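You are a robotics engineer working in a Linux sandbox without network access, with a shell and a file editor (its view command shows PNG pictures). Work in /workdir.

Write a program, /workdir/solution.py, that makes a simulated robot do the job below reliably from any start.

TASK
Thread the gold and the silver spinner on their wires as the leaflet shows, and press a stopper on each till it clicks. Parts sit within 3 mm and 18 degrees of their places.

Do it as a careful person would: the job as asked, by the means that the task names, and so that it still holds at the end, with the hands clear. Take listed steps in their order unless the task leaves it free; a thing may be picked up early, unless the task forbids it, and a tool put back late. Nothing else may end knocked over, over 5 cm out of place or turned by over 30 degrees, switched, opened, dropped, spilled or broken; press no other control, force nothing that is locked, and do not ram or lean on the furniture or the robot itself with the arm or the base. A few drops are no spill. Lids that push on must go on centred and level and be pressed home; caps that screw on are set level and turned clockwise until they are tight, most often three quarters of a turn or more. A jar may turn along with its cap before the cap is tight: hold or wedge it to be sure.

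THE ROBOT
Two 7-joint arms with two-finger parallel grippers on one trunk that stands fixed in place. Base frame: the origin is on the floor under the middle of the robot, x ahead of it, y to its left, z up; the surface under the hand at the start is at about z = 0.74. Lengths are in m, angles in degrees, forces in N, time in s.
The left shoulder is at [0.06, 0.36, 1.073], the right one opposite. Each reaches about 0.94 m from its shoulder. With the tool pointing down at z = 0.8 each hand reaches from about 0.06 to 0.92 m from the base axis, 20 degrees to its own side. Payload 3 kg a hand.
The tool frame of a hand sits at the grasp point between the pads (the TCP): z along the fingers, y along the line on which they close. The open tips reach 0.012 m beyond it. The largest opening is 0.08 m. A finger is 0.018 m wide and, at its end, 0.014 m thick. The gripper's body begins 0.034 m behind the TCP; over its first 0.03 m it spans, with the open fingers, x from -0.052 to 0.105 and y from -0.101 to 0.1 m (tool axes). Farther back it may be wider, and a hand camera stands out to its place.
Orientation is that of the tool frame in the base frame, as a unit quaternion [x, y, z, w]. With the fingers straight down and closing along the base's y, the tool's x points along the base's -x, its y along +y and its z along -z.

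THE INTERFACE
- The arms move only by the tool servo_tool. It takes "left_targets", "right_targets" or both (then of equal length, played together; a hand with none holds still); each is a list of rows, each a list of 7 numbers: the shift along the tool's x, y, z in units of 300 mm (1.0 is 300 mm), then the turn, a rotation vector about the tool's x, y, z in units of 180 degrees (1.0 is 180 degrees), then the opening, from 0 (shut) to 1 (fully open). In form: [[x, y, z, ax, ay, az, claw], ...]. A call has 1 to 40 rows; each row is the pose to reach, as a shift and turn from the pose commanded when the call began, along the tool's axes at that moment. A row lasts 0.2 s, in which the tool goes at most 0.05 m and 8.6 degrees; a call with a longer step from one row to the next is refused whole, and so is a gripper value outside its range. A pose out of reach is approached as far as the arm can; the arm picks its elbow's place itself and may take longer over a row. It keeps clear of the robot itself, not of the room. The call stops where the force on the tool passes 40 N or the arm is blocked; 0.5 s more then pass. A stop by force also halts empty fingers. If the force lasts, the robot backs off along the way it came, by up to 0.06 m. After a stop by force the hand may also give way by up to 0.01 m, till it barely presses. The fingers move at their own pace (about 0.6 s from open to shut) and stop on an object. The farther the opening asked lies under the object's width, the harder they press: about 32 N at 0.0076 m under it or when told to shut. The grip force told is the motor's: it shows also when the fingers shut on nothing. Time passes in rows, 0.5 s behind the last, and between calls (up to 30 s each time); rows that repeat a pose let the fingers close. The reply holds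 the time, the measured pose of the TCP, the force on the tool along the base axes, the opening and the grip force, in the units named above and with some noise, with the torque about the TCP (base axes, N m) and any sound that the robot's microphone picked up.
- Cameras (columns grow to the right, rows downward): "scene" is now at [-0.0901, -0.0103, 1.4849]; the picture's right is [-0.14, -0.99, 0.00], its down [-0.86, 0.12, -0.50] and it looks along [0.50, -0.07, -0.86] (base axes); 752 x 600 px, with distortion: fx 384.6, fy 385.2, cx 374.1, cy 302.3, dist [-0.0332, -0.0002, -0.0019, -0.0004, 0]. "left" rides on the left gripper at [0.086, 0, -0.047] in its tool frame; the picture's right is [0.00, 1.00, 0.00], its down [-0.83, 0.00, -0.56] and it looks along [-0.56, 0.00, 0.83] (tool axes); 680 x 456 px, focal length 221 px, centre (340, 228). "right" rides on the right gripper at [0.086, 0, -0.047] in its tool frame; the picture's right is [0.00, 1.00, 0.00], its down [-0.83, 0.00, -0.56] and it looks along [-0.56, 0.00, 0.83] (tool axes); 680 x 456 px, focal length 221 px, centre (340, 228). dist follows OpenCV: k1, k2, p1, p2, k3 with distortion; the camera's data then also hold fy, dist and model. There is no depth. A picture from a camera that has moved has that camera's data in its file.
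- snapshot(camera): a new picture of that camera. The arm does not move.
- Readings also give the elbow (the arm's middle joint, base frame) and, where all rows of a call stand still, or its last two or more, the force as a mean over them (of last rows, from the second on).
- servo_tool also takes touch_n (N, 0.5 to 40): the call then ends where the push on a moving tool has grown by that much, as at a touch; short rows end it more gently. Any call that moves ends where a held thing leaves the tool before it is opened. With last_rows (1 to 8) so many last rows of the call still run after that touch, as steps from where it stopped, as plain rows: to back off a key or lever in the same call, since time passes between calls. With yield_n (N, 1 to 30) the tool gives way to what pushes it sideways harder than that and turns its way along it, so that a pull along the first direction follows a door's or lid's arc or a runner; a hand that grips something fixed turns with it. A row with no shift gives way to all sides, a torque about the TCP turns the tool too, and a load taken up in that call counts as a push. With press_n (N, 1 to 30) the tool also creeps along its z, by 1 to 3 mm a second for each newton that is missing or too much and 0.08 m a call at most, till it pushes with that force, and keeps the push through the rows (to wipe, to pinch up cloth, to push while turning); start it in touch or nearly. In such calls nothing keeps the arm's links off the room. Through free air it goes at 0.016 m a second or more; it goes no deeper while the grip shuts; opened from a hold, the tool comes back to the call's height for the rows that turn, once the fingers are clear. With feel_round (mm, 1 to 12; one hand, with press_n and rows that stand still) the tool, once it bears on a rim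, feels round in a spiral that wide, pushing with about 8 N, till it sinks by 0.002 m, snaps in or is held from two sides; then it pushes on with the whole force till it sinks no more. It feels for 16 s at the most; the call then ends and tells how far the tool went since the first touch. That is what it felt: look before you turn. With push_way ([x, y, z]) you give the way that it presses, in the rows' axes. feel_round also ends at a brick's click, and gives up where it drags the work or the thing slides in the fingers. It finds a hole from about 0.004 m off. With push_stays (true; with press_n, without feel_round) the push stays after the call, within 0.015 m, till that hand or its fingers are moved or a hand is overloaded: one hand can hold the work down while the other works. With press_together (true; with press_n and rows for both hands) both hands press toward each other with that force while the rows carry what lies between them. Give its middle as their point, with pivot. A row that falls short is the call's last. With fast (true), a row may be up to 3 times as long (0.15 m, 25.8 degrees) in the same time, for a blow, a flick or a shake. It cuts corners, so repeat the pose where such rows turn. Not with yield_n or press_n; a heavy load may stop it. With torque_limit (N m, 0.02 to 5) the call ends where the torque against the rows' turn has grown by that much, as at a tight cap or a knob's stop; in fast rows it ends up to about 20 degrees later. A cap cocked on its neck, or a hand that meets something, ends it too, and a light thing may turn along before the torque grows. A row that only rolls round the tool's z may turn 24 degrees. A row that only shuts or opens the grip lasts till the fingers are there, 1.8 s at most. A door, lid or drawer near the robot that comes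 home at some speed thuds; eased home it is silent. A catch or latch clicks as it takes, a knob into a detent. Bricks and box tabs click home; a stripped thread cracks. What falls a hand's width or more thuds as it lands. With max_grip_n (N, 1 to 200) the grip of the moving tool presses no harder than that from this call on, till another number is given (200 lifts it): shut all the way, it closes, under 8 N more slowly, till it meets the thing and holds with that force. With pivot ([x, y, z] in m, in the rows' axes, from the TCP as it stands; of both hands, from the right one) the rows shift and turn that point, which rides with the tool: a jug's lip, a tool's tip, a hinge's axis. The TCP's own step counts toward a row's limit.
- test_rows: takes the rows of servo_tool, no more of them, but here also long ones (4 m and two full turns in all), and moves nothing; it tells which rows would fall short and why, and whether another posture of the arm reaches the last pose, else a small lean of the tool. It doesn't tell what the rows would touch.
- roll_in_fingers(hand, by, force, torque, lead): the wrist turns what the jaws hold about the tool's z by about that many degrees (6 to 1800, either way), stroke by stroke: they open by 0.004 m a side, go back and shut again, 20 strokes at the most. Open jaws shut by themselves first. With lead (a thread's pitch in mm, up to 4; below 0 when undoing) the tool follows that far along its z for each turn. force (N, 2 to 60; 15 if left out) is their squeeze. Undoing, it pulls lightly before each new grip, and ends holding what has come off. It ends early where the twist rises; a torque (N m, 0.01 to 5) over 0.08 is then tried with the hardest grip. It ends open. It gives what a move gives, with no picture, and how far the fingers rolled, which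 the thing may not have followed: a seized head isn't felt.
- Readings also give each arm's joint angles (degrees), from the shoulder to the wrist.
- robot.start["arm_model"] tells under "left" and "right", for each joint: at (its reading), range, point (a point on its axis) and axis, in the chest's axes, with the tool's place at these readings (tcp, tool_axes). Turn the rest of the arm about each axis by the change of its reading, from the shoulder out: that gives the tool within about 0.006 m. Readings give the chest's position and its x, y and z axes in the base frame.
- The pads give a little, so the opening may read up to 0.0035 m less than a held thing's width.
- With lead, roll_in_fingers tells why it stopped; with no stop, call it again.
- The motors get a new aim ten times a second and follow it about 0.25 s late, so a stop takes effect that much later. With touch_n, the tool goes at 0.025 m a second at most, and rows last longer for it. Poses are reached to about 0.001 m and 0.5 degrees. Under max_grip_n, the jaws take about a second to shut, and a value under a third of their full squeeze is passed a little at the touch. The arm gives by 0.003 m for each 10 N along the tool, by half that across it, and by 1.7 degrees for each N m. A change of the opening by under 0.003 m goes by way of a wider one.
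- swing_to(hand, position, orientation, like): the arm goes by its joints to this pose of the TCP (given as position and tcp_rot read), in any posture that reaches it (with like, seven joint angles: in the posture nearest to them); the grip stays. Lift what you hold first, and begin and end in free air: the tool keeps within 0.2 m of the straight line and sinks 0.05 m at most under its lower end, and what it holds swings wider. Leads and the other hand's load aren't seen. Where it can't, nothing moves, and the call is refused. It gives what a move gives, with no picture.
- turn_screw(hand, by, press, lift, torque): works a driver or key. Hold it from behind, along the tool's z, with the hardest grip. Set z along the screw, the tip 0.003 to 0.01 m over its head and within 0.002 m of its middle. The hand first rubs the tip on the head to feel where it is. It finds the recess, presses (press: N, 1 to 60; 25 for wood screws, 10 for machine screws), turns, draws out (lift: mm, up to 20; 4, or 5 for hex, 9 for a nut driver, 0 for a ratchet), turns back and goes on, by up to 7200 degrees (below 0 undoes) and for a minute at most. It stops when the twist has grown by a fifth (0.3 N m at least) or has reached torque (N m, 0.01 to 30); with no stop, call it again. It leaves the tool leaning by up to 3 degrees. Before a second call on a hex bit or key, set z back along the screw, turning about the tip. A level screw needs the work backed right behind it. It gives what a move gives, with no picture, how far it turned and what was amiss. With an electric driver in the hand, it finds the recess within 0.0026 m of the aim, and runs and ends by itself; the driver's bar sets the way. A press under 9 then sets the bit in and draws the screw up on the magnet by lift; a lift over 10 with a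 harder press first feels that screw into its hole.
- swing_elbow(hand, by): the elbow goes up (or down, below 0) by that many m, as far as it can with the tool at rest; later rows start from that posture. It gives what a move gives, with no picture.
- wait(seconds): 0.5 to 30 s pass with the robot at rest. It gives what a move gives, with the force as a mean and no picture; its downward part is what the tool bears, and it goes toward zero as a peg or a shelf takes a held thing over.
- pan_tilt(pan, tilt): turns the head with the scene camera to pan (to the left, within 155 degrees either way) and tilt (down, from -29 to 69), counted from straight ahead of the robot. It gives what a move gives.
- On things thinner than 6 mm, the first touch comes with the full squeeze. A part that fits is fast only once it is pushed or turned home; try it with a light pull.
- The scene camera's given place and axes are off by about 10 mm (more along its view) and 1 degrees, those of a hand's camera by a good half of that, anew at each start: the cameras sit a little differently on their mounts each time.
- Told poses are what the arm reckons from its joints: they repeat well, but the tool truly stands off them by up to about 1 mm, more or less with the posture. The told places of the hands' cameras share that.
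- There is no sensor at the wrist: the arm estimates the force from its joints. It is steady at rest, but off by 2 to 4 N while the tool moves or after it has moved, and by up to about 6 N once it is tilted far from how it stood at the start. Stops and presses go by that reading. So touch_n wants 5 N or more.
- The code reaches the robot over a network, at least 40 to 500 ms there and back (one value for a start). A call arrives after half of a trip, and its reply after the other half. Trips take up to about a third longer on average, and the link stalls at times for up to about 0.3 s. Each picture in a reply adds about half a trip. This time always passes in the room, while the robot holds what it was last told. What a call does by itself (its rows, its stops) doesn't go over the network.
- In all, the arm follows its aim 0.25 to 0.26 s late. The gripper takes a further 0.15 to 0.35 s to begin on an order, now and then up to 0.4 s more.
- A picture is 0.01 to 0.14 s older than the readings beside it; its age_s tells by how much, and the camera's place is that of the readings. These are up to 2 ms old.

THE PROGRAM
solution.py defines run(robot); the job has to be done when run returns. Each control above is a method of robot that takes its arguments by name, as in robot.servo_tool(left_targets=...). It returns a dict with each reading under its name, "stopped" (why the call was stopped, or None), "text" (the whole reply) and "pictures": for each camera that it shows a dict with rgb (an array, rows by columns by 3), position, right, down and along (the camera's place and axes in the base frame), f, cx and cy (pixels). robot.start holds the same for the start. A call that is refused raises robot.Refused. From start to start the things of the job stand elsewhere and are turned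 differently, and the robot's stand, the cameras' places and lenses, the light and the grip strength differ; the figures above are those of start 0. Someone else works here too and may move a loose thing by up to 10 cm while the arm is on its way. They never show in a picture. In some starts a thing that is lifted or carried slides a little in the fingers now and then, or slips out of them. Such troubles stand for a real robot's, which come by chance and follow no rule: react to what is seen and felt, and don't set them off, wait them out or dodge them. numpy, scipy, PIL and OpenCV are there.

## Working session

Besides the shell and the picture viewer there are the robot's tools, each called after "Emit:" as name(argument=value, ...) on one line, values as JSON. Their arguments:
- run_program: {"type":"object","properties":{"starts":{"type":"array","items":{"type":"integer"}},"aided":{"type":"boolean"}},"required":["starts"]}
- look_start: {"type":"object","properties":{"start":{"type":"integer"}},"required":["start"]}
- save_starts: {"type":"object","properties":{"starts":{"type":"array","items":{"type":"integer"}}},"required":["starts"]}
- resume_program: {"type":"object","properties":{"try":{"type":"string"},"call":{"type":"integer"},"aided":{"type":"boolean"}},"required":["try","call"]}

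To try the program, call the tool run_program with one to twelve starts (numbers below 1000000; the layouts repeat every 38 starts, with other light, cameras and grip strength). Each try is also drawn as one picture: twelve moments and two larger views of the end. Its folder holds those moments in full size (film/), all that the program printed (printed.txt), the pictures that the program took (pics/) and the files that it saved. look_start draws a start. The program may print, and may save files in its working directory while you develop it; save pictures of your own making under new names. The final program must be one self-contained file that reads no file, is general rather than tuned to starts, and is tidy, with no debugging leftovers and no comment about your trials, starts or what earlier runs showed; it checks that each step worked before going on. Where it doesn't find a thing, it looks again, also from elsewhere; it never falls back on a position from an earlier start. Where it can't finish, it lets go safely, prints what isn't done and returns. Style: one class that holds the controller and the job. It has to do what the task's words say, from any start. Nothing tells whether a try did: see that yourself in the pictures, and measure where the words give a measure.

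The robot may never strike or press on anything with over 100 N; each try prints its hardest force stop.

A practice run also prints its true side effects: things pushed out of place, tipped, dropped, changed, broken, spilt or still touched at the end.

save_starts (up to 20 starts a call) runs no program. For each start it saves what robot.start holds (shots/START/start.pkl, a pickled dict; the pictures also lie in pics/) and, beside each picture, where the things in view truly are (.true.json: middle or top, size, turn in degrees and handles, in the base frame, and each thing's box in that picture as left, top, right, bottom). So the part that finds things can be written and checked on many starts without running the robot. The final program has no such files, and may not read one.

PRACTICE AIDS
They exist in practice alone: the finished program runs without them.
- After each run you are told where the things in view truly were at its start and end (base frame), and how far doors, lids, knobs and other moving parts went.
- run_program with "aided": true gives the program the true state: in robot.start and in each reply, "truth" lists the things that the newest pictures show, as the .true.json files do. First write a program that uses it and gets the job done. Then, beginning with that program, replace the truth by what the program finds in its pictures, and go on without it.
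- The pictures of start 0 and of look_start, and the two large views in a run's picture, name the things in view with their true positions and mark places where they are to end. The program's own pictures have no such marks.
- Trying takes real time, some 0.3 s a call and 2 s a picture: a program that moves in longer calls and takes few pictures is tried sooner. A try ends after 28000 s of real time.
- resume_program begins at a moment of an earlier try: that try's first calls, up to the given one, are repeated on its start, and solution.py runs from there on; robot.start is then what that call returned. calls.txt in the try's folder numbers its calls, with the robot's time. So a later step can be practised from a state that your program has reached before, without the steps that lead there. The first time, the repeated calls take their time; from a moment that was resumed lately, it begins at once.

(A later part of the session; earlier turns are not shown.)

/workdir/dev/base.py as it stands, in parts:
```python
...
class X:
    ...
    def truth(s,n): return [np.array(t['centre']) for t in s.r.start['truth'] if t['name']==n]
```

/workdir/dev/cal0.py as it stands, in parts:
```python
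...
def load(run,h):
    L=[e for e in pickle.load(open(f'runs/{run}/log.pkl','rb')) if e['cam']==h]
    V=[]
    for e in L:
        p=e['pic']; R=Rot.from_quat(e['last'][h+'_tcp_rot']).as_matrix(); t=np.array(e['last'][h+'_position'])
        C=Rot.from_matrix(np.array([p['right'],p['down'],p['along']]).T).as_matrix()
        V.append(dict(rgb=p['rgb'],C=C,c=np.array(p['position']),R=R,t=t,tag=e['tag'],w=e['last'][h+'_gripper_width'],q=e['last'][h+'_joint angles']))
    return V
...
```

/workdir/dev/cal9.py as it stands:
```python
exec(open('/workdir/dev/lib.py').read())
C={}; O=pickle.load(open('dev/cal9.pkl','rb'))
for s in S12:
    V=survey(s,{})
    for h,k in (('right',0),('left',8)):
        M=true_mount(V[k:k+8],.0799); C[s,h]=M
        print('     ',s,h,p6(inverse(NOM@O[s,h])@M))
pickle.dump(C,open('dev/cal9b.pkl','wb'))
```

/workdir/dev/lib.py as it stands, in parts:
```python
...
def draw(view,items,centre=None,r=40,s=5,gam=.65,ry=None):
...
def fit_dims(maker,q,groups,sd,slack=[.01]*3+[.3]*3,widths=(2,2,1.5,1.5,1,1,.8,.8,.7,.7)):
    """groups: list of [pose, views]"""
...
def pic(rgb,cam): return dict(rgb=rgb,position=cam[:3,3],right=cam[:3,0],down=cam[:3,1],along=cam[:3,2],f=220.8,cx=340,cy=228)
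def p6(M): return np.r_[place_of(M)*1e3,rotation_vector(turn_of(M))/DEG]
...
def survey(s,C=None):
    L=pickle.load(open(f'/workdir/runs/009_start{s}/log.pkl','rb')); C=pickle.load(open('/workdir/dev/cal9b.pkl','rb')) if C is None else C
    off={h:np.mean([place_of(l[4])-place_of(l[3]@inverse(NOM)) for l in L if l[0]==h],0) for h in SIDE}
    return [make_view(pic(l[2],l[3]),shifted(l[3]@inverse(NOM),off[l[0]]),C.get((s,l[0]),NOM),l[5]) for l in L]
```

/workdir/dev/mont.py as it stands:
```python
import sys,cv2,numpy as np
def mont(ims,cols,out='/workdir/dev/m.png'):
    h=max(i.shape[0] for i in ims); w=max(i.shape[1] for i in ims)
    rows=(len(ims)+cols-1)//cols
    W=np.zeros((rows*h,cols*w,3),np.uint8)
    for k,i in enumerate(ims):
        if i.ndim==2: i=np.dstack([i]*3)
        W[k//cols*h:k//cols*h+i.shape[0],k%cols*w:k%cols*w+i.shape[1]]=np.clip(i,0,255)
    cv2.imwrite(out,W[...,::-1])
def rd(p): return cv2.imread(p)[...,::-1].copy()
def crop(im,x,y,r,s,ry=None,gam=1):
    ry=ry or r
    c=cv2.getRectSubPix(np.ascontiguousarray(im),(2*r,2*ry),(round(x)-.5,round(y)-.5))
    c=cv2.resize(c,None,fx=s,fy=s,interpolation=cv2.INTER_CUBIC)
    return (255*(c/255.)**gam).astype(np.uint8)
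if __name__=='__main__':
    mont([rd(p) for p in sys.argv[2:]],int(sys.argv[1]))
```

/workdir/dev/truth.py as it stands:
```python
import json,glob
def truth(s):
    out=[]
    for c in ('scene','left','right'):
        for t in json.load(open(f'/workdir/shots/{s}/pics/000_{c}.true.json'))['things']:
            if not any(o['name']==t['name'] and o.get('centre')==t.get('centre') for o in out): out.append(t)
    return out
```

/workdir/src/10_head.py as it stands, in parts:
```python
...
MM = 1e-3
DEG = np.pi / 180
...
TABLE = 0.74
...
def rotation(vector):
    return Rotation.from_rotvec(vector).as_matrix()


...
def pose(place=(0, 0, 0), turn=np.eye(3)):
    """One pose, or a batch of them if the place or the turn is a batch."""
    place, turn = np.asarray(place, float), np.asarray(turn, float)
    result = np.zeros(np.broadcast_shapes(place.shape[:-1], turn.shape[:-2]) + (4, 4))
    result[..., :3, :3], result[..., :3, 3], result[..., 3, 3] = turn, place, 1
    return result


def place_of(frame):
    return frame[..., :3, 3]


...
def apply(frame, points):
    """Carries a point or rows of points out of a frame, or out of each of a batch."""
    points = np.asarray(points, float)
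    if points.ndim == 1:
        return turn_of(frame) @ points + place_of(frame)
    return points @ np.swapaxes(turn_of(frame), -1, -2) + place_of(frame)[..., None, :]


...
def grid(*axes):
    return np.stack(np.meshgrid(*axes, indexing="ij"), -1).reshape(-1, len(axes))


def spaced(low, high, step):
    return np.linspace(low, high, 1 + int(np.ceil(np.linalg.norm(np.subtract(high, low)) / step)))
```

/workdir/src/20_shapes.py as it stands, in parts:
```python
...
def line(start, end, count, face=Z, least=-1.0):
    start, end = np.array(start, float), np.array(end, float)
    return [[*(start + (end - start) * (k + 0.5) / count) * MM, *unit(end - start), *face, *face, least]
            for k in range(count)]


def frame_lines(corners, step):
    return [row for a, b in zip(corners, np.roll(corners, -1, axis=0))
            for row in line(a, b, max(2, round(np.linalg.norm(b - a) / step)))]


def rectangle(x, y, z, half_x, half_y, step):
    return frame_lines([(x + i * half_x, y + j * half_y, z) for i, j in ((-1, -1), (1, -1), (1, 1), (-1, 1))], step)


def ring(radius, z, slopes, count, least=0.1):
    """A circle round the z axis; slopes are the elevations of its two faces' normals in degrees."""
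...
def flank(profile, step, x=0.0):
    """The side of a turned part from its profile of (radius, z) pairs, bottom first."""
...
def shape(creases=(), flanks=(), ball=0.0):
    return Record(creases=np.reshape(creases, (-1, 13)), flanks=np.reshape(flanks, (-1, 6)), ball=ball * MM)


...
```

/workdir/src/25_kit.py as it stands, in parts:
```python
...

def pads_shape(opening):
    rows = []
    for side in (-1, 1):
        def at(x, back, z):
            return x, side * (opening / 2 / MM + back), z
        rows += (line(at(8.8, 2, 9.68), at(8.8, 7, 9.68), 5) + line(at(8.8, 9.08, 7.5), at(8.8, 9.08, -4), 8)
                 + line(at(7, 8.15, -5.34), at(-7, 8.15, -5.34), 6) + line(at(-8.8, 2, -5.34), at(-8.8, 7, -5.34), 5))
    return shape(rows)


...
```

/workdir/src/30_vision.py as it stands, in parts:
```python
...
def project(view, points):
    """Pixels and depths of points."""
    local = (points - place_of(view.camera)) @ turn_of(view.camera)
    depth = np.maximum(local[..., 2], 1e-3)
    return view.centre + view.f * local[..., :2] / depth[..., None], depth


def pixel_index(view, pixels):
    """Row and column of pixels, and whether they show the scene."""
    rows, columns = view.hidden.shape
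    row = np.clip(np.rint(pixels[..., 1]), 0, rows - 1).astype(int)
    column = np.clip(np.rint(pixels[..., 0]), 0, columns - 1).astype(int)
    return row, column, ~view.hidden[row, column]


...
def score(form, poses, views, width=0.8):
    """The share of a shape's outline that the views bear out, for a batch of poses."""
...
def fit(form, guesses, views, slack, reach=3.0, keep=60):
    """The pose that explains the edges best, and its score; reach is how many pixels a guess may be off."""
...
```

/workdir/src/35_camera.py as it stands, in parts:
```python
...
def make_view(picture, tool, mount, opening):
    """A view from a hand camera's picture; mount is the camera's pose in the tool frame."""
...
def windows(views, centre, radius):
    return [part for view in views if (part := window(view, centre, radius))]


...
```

View /workdir/dev/m.png

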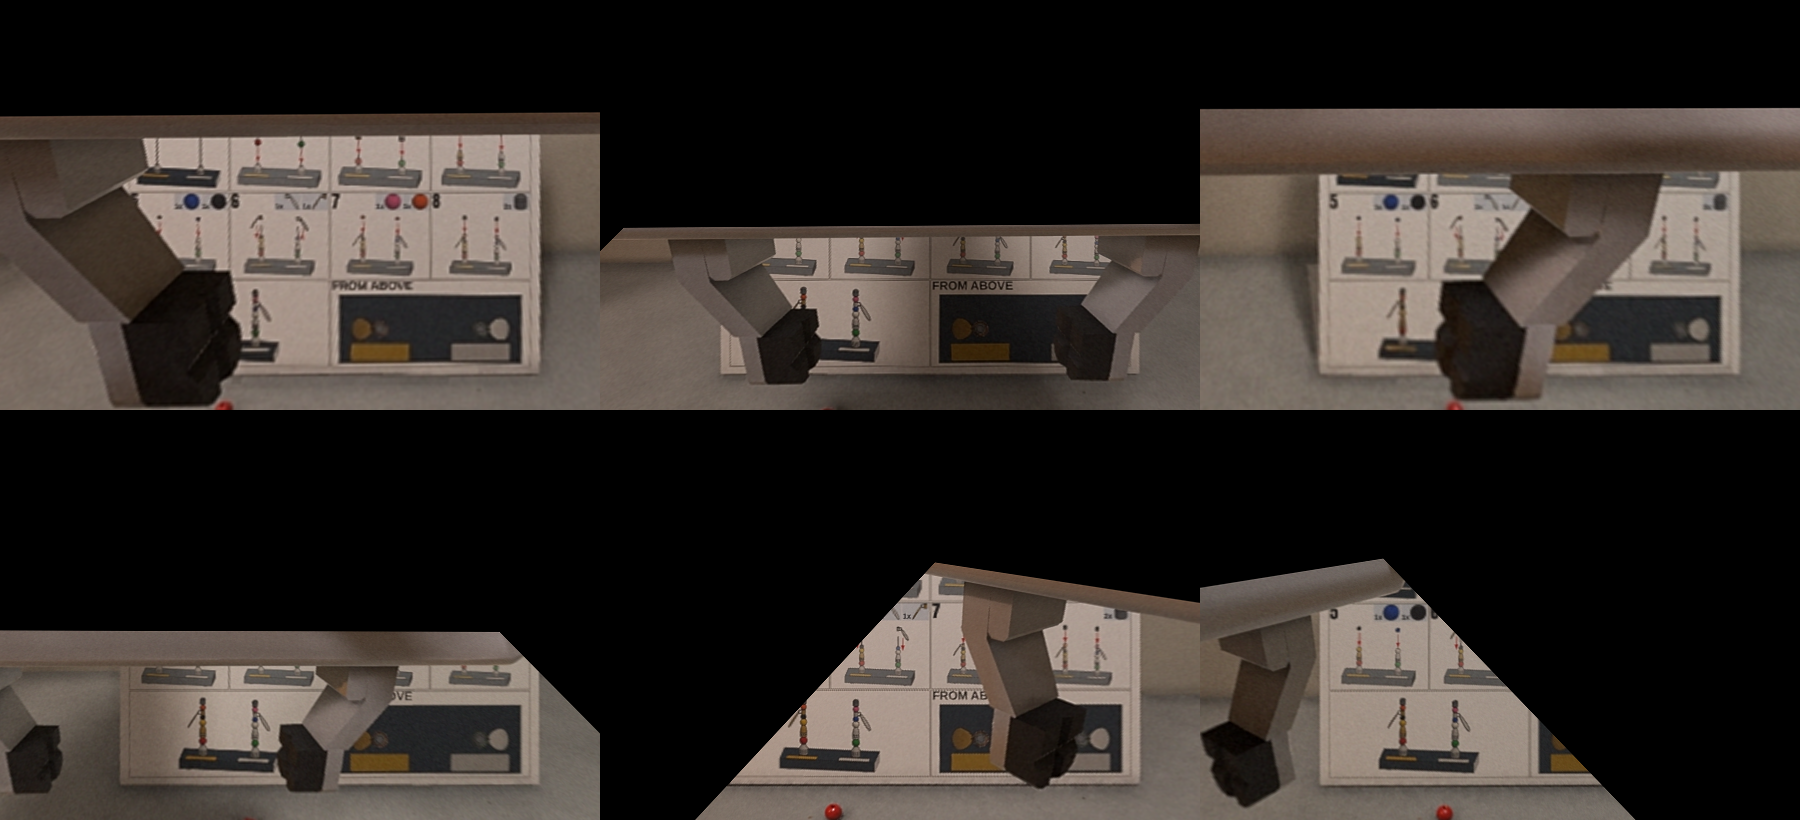

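```bash
cd /workdir && python - <<'E'
s=open('src/25_kit.py').read()
a=s.index('def pads_shape'); b=s.index('WIRE_X,')
s=s[:a]+'''def pads_shape(opening):
    edges = np.array([[(9.5, 2, 10.1), (9.5, 7, 10.1)], [(9.5, 9.08, 8), (9.5, 9.08, -3.5)],
                      [(7.5, 8.15, -4.9), (-6.5, 8.15, -4.9)], [(-8.1, 2, -4.9), (-8.1, 7, -4.9)]])
    return shape([row for side in (-1, 1) for start, end in (edges + Y * opening / 2 / MM) * [1, side, 1]
                  for row in line(start, end, 6)])


'''+s[b:]
open('src/25_kit.py','w').write(s)
E
python dev/cal9.py | paste - - - - ; cat > dev/tab0.py <<'E'
exec(open('/workdir/dev/lib.py').read())
ims=[]
for s in (0,16,25,29):
    xs=np.arange(1250,200,-2)*MM; ys=np.arange(800,-900,-2)*MM; G=grid(xs,ys,[TABLE]); acc=0; W=0
    for v in survey(s):
        p,d=project(v,G); r,c,ok=pixel_index(v,p); w=ok/np.linalg.norm(G-place_of(v.camera),axis=1)**3
        acc=acc+v.rgb[r,c]*w[:,None]; W=W+w
    ims.append((acc/(W[:,None]+1e-9)).reshape(len(xs),len(ys),3)*1.3)
mont(ims,2)
E
python dev/tab0.py
```

```text
      0 right [ 0.22 -0.08  0.15  0.01 -0.02 -0.  ]	      0 left [-0.23 -0.1  -0.56 -0.04  0.04  0.  ]	      3 right [ 6.64 -8.73  8.24 -0.07 -0.48  0.13]	      3 left [-0.02  0.24  0.09  0.02  0.   -0.01]
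      4 right [ 0.72  0.68 -1.36  0.   -0.07 -0.04]	      4 left [ 0.71  0.82  0.71  0.07 -0.09  0.02]	      6 right [ 0.45 -0.04  0.07  0.02 -0.07 -0.01]	      6 left [-0.24 -0.09  0.4   0.    0.01 -0.02]
      7 right [-0.53 -0.02  0.89  0.02  0.09 -0.  ]	      7 left [ 0.03 -0.28  0.17 -0.01  0.01  0.  ]	      11 right [ 0.17 -0.22  0.3  -0.01 -0.03 -0.01]	      11 left [ 0.24  0.63 -0.21  0.05 -0.01 -0.01]
      15 right [-0.01 -0.48  0.55 -0.03  0.01  0.01]	      15 left [ 0.61 -0.44  0.56 -0.04 -0.09 -0.  ]	      16 right [ 0.12  0.43 -0.71  0.01 -0.03 -0.01]	      16 left [-0.63  1.07 -0.35  0.15  0.12  0.01]
      21 right [-0.37 -0.03  0.85  0.02  0.07  0.  ]	      21 left [-0.1   0.06  0.23  0.03  0.01  0.01]	      22 right [ 0.11  0.2   0.5   0.04 -0.02 -0.02]	      22 left [-0.07  0.88 -0.87  0.04  0.03  0.  ]
      25 right [-0.05 -0.39  0.38 -0.01  0.01  0.01]	      25 left [-0.51 -0.07 -0.05 -0.01  0.07 -0.01]	      29 right [-0.41  0.42  0.02  0.05  0.06  0.  ]	      29 left [-0.2  -0.33  0.13 -0.02  0.03 -0.  ]
```

View /workdir/dev/m.png

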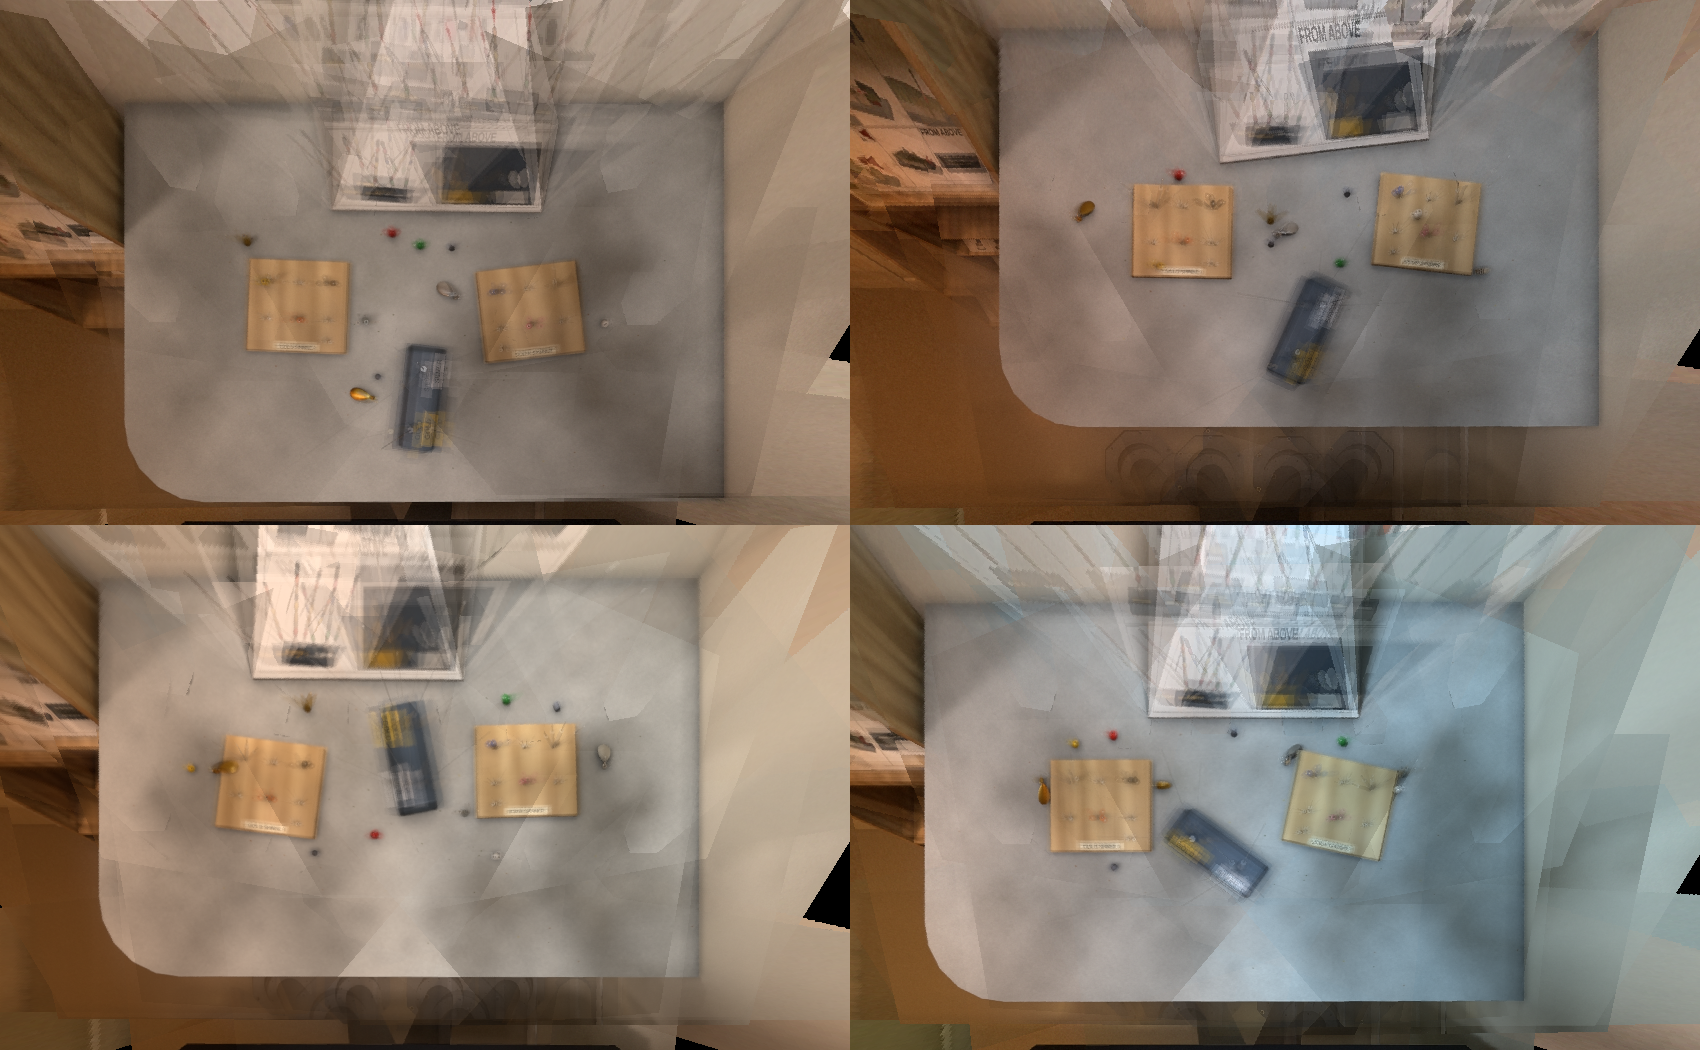

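```bash
cd /workdir && cat >> dev/lib.py <<'E'
def run8():
    x=np.array([-0.16,6.05,2.35,0.18,0.03,0.02]); C=pickle.load(open('/workdir/dev/cal9b.pkl','rb'))[0,'right']
    W={'a':.035,'b':.035,'done':.035,'body':.035}
    return [make_view(pic(l[1],l[2]),l[3],C,W.get(l[0],.0146 if i<17 else .0108)) for i,l in enumerate(pickle.load(open('/workdir/runs/008_start0/log.pkl','rb')))]
E
cat > dev/body0.py <<'E'
exec(open('/workdir/dev/lib.py').read())
V=run8(); c=np.array([.609,.069,.753]); W=windows(V[29:33],c,.03)
zs=[-13,-10,-7,-4,-1,3,8,13]
def body(q): return shape(ring(q[7],13,(25,90),12)+ring(q[0],-13,(-20,-90),14),flank(list(zip(q,zs)),2))
q=[5,6.3,7,7,6.7,6,4.6,3]
P,sc=fit(body(q),pose(c),W,[.003,.003,.0005,0,0,0],reach=4); g=[[P,W,[.003,.003,.0001,0,0,0]]]
q=fit_dims(body,q,g,1.); print(place_of(g[0][0])*1e3,sc,score(body(q),g[0][0][None],W))
ims=[draw(v,[],c,r=36,s=5) for v in W]+[draw(v,[(body(q),g[0][0])],r=36,s=5) for v in W]
mont(ims,4)
E
python dev/body0.py
```

```text
q [5.58 5.79 6.25 6.85 6.94 6.37 5.39 2.92] sd [0.15 0.12 0.1  0.08 0.08 0.07 0.07 0.03]
[608.8   69.1  752.68] 0.360121792378794 [0.44]
```

View /workdir/dev/m.png

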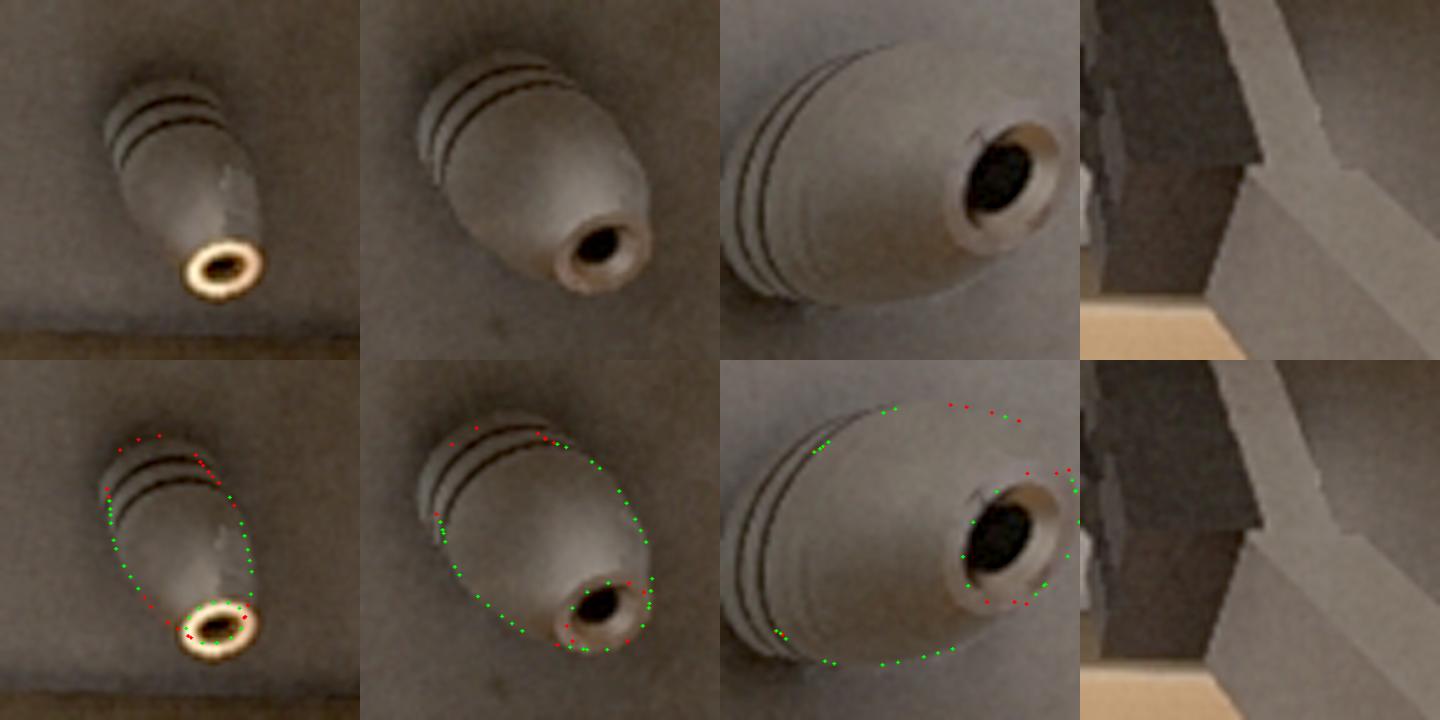

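```bash
cd /workdir && cat dev/jig0.py | head -40; cat > dev/fix0.py <<'E'
exec(open('/workdir/dev/lib.py').read())
def flat(x,y,yaw): 
    g=grid(x,y,yaw); return pose(np.c_[g[:,:2],np.full(len(g),TABLE)],rotation(np.outer(g[:,2]*DEG,Z)))
def leaflet(q):
    up=np.array([0,.5,.866])
    def box(a,b,c,d,step): return frame_lines([u*X+v*up for u,v in ((a,c),(b,c),(b,d),(a,d))],step)
    return shape(box(-q[0],q[0],q[1],q[2],30)+box(*q[3:7],15))
def board(q): return shape(rectangle(0,0,q[5],q[0],q[1],12)+rectangle(0,q[2],9.1,q[3],q[4],8))
def table(q): return shape(line((-q[0],-590,0),(-q[0],440,0),30)+line((-240,q[1],0),(380,q[1],0),20)+line((-390,-q[1],0),(380,-q[1],0),20))
ql=[210,6,320,9,192,17,85]; qb=[100,90,-80,42.5,7,9]; qt=[400,600]
GL=[];GB=[];GT=[]
for s in (0,4,16,25,29):
    V=survey(s); t=time.time(); O=[V[0],V[8]]; U=O+[V[3],V[5],V[11],V[13]]
    for v in V:
        if not any(v is u for u in U): v.rgb=None
    sl=[.01,.01,.0005,0,0,.05]
    T,a=fit(table(qt),flat(spaced(.5,.95,.01),spaced(-.25,.25,.01),[0]),O,sl,reach=5)
    L,b=fit(leaflet(ql),flat(spaced(.72,1.05,.012),spaced(-.25,.25,.012),spaced(-105,-75,3)),O,sl,reach=5)
    print(s,p6(T),a,p6(L),b,time.time()-t); GL.append([L,U,sl]); GT.append([T,U,sl])
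    for sd in (1,-1):
        B,c=fit(board(qb),flat(T[0,3]+spaced(-.15,.15,.012),T[1,3]+sd*spaced(.1,.42,.012),spaced(-114,-66,6)),O,sl,reach=5)
        B,c=fit(board(qb),B,U,sl); GB.append([B,U,sl]); print('   ',p6(B),c,time.time()-t)
    print([(t['centre'],t['yaw']) for t in truth(s) if 'board' in t['name']])
ql=fit_dims(leaflet,ql,GL,5); qb=fit_dims(board,qb,GB,3); qt=fit_dims(table,qt,GT,5)
mont([draw(GL[i][1][k],[(leaflet(ql),GL[i][0]),(table(qt),GT[i][0]),(board(qb),GB[2*i][0]),(board(qb),GB[2*i+1][0])],apply(GL[i][1][k].camera,Z),r=340,ry=228,s=1,gam=1) for i in (1,2) for k in (0,3)],2)
E
python dev/fix0.py
```

```text
from lib import *
import cal0
def mk(rgb,cam):
    h=np.ones((456,680),bool); h[3:-3,3:-3]=0
    return Record(rgb=rgb,camera=cam,f=220.8,centre=np.array([339.5,227.5]),hidden=h,edges=None)
def pads(w,q=(8.8,9.08,9.68,-5.34,8.15,-5.34)):
    hx,back,tip,rear,back2,rear2=q; rows=[]
    for s in (-1,1):
        y=lambda d:s*(w/2+d)
        rows+=line((hx,y(2),tip),(hx,y(7),tip),5)+line((hx,y(back),7.5),(hx,y(back),-4),8)+line((7,y(back2),rear),(-7,y(back2),rear),6)+line((-hx,y(2),rear2),(-hx,y(7),rear2),5)
    return shape(rows)
def jig(q):
    lx,ly,lz,hx,hy,wx,r=q
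    return shape(rectangle(-lx,ly,lz,hx,hy,5)+rectangle(lx,ly,lz,hx,hy,5),flank([(r,55),(r,141)],4,-wx)+flank([(r,55),(r,141)],4,wx))
q0=np.array([55,-25.5,25.2,32.5,9.8,55,1.])
if __name__=='__main__':
 for run,s in eval(sys.argv[1]):
  t=[t for t in truth(s) if t['name']=='spinner jig'][0]
  for h in ('right','left'):
    V=cal0.load(f'{run}_start{s}',h)[:11 if run=='006' else 13]; x,P,M=cal0.calib(V,verbose=run=='006')
    told=[pose(v['c'],v['C']) for v in V]
    E=lambda x:pose(x[:3]*1e-3,rotation(x[3:6]*DEG))
    x00=x.copy(); o=place_of(fit(pads(V[0]['w']*1e3),pose(np.outer(np.linspace(-.5,.5,41),P)),[mk(V[0]['rgb'],pose(P,M))],[.01]*3+[0,0,0],reach=4)[0]); x[:3]-=M.T@o*1e3
    W=[mk(v['rgb'],c@E(x)) for v,c in zip(V,told)]
    J,sc=fit(jig(q0),pose([*t['centre'][:2],.74],rotation(Z*t['yaw']*DEG)),W,[.01]*3+[.01,.01,.1])
    q=q0.copy(); x=x.copy(); x0=x00
    for it in range(8):
        A=[]
        for w,c in zip(W,told):
            w.camera=c@E(x); m=match(jig(q),J[None],w,1.0); p=m.pull[0]; pts=m.points[0]
            Jj=np.c_[p*1e-3,np.cross(pts-place_of(J),p)*DEG]
            Jc=-np.c_[p@turn_of(w.camera)*1e-3,np.cross(pts-place_of(w.camera),p)@turn_of(w.camera)*DEG]
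            Jq=np.array([((outline(jig(q+d*.01),J[None],place_of(w.camera))[0][0]-pts)*p*100).sum(1) for d in np.eye(7)]).T
            A.append(np.c_[Jj,Jc,Jq,m.miss[0]]*m.support[0][:,None]**.5)
        A=np.vstack(A); A[:,14]=0; A[:,12:19]*=run=='006'; d=np.linalg.lstsq(A[:,:-1],A[:,-1],rcond=None)[0]
        J=pose(place_of(J)+d[:3]*1e-3,rotation(d[3:6]*DEG)@turn_of(J)); x+=d[6:12]; q+=d[12:]
    print(s,h,'jig',place_of(J)*1e3,rotation_vector(turn_of(J))/DEG,t['centre'],'cam',x,'q',q)
    mount=pose(P,M)@inverse(E(x0))@E(x)
    pv=[Record(**{**vars(w),'camera':mount}) for w in W[:4]]
    print('  pads',place_of(fit(pads(V[0]['w']*1e3),pose(),pv,[.01]*3+[0,0,0],reach=4)[0])*1e3)
0 [646.97 -47.59 739.79  -0.     0.     0.02] 0.6904481835121768 [822.41 -72.22 739.68   0.     0.   -90.77] 0.8099280036230764 1.71891450881958
    [637.75 204.79 738.25  -0.     0.   -92.13] 0.726983553968005 3.51340389251709
    [ 626.91 -259.2   738.24   -0.      0.    -83.39] 0.7227479687302315 4.0328209400177
[([0.627, -0.259, 0.769], -83.0)]
4 [ 747.25 -148.63  739.68    0.     -0.      0.03] 0.7636376181780724 [870.31 -64.74 740.34  -0.    -0.   -88.24] 0.7963674623721311 1.365727424621582
    [735.06 112.98 739.14  -0.     0.   -90.36] 0.6171489752166605 2.6600637435913086
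    [ 726.91 -385.61  739.56   -0.      0.    -88.28] 0.6603927528017215 3.083773136138916
[([0.735, 0.113, 0.769], -90.0)]
16 [797.52 -96.82 739.93  -0.     0.     0.08] 0.7498252598433086 [ 941.72 -147.38  739.59    0.      0.    -83.56] 0.7257337542918516 1.3419079780578613
    [784.83 136.23 738.14  -0.     0.   -91.08] 0.6856347236967115 3.381531238555908
    [ 796.75 -350.06  738.03   -0.     -0.    -95.91] 0.5293720921991766 3.776198387145996
[([0.785, 0.135, 0.769], -91.0)]
25 [747.41   2.02 739.65  -0.     0.    -0.06] 0.740574162950909 [934.67  84.47 739.75   0.     0.   -90.33] 0.78988129861558 1.757094383239746
    [724.48 259.41 737.91  -0.     0.   -97.13] 0.7108321081748386 3.531836748123169
    [ 756.92 -250.46  738.08   -0.      0.    -88.68] 0.7397099701038382 4.07121467590332
[([0.724, 0.259, 0.769], -97.0)]
29 [697.82  52.57 739.69   0.     0.     0.05] 0.7954999245053439 [858.75  -6.2  739.87  -0.    -0.   -90.2 ] 0.8061220004932814 1.7124454975128174
    [687.93 298.09 737.93  -0.     0.   -89.9 ] 0.7562906755301216 3.474799871444702
    [ 687.78 -178.82  737.83   -0.      0.   -102.  ] 0.7665296342527734 3.994873523712158
[([0.687, -0.179, 0.769], -102.0)]
q [210.53   5.51 320.     9.28 192.4   16.04  84.81] sd [0.06 0.13 2.   0.1  0.1  0.13 0.12]
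q [ 99.83  89.64 -79.17  42.69   7.23   8.45] sd [0.02 0.02 0.03 0.05 0.02 0.04]
q [400.   600.48] sd [1.33 0.1 ]
```

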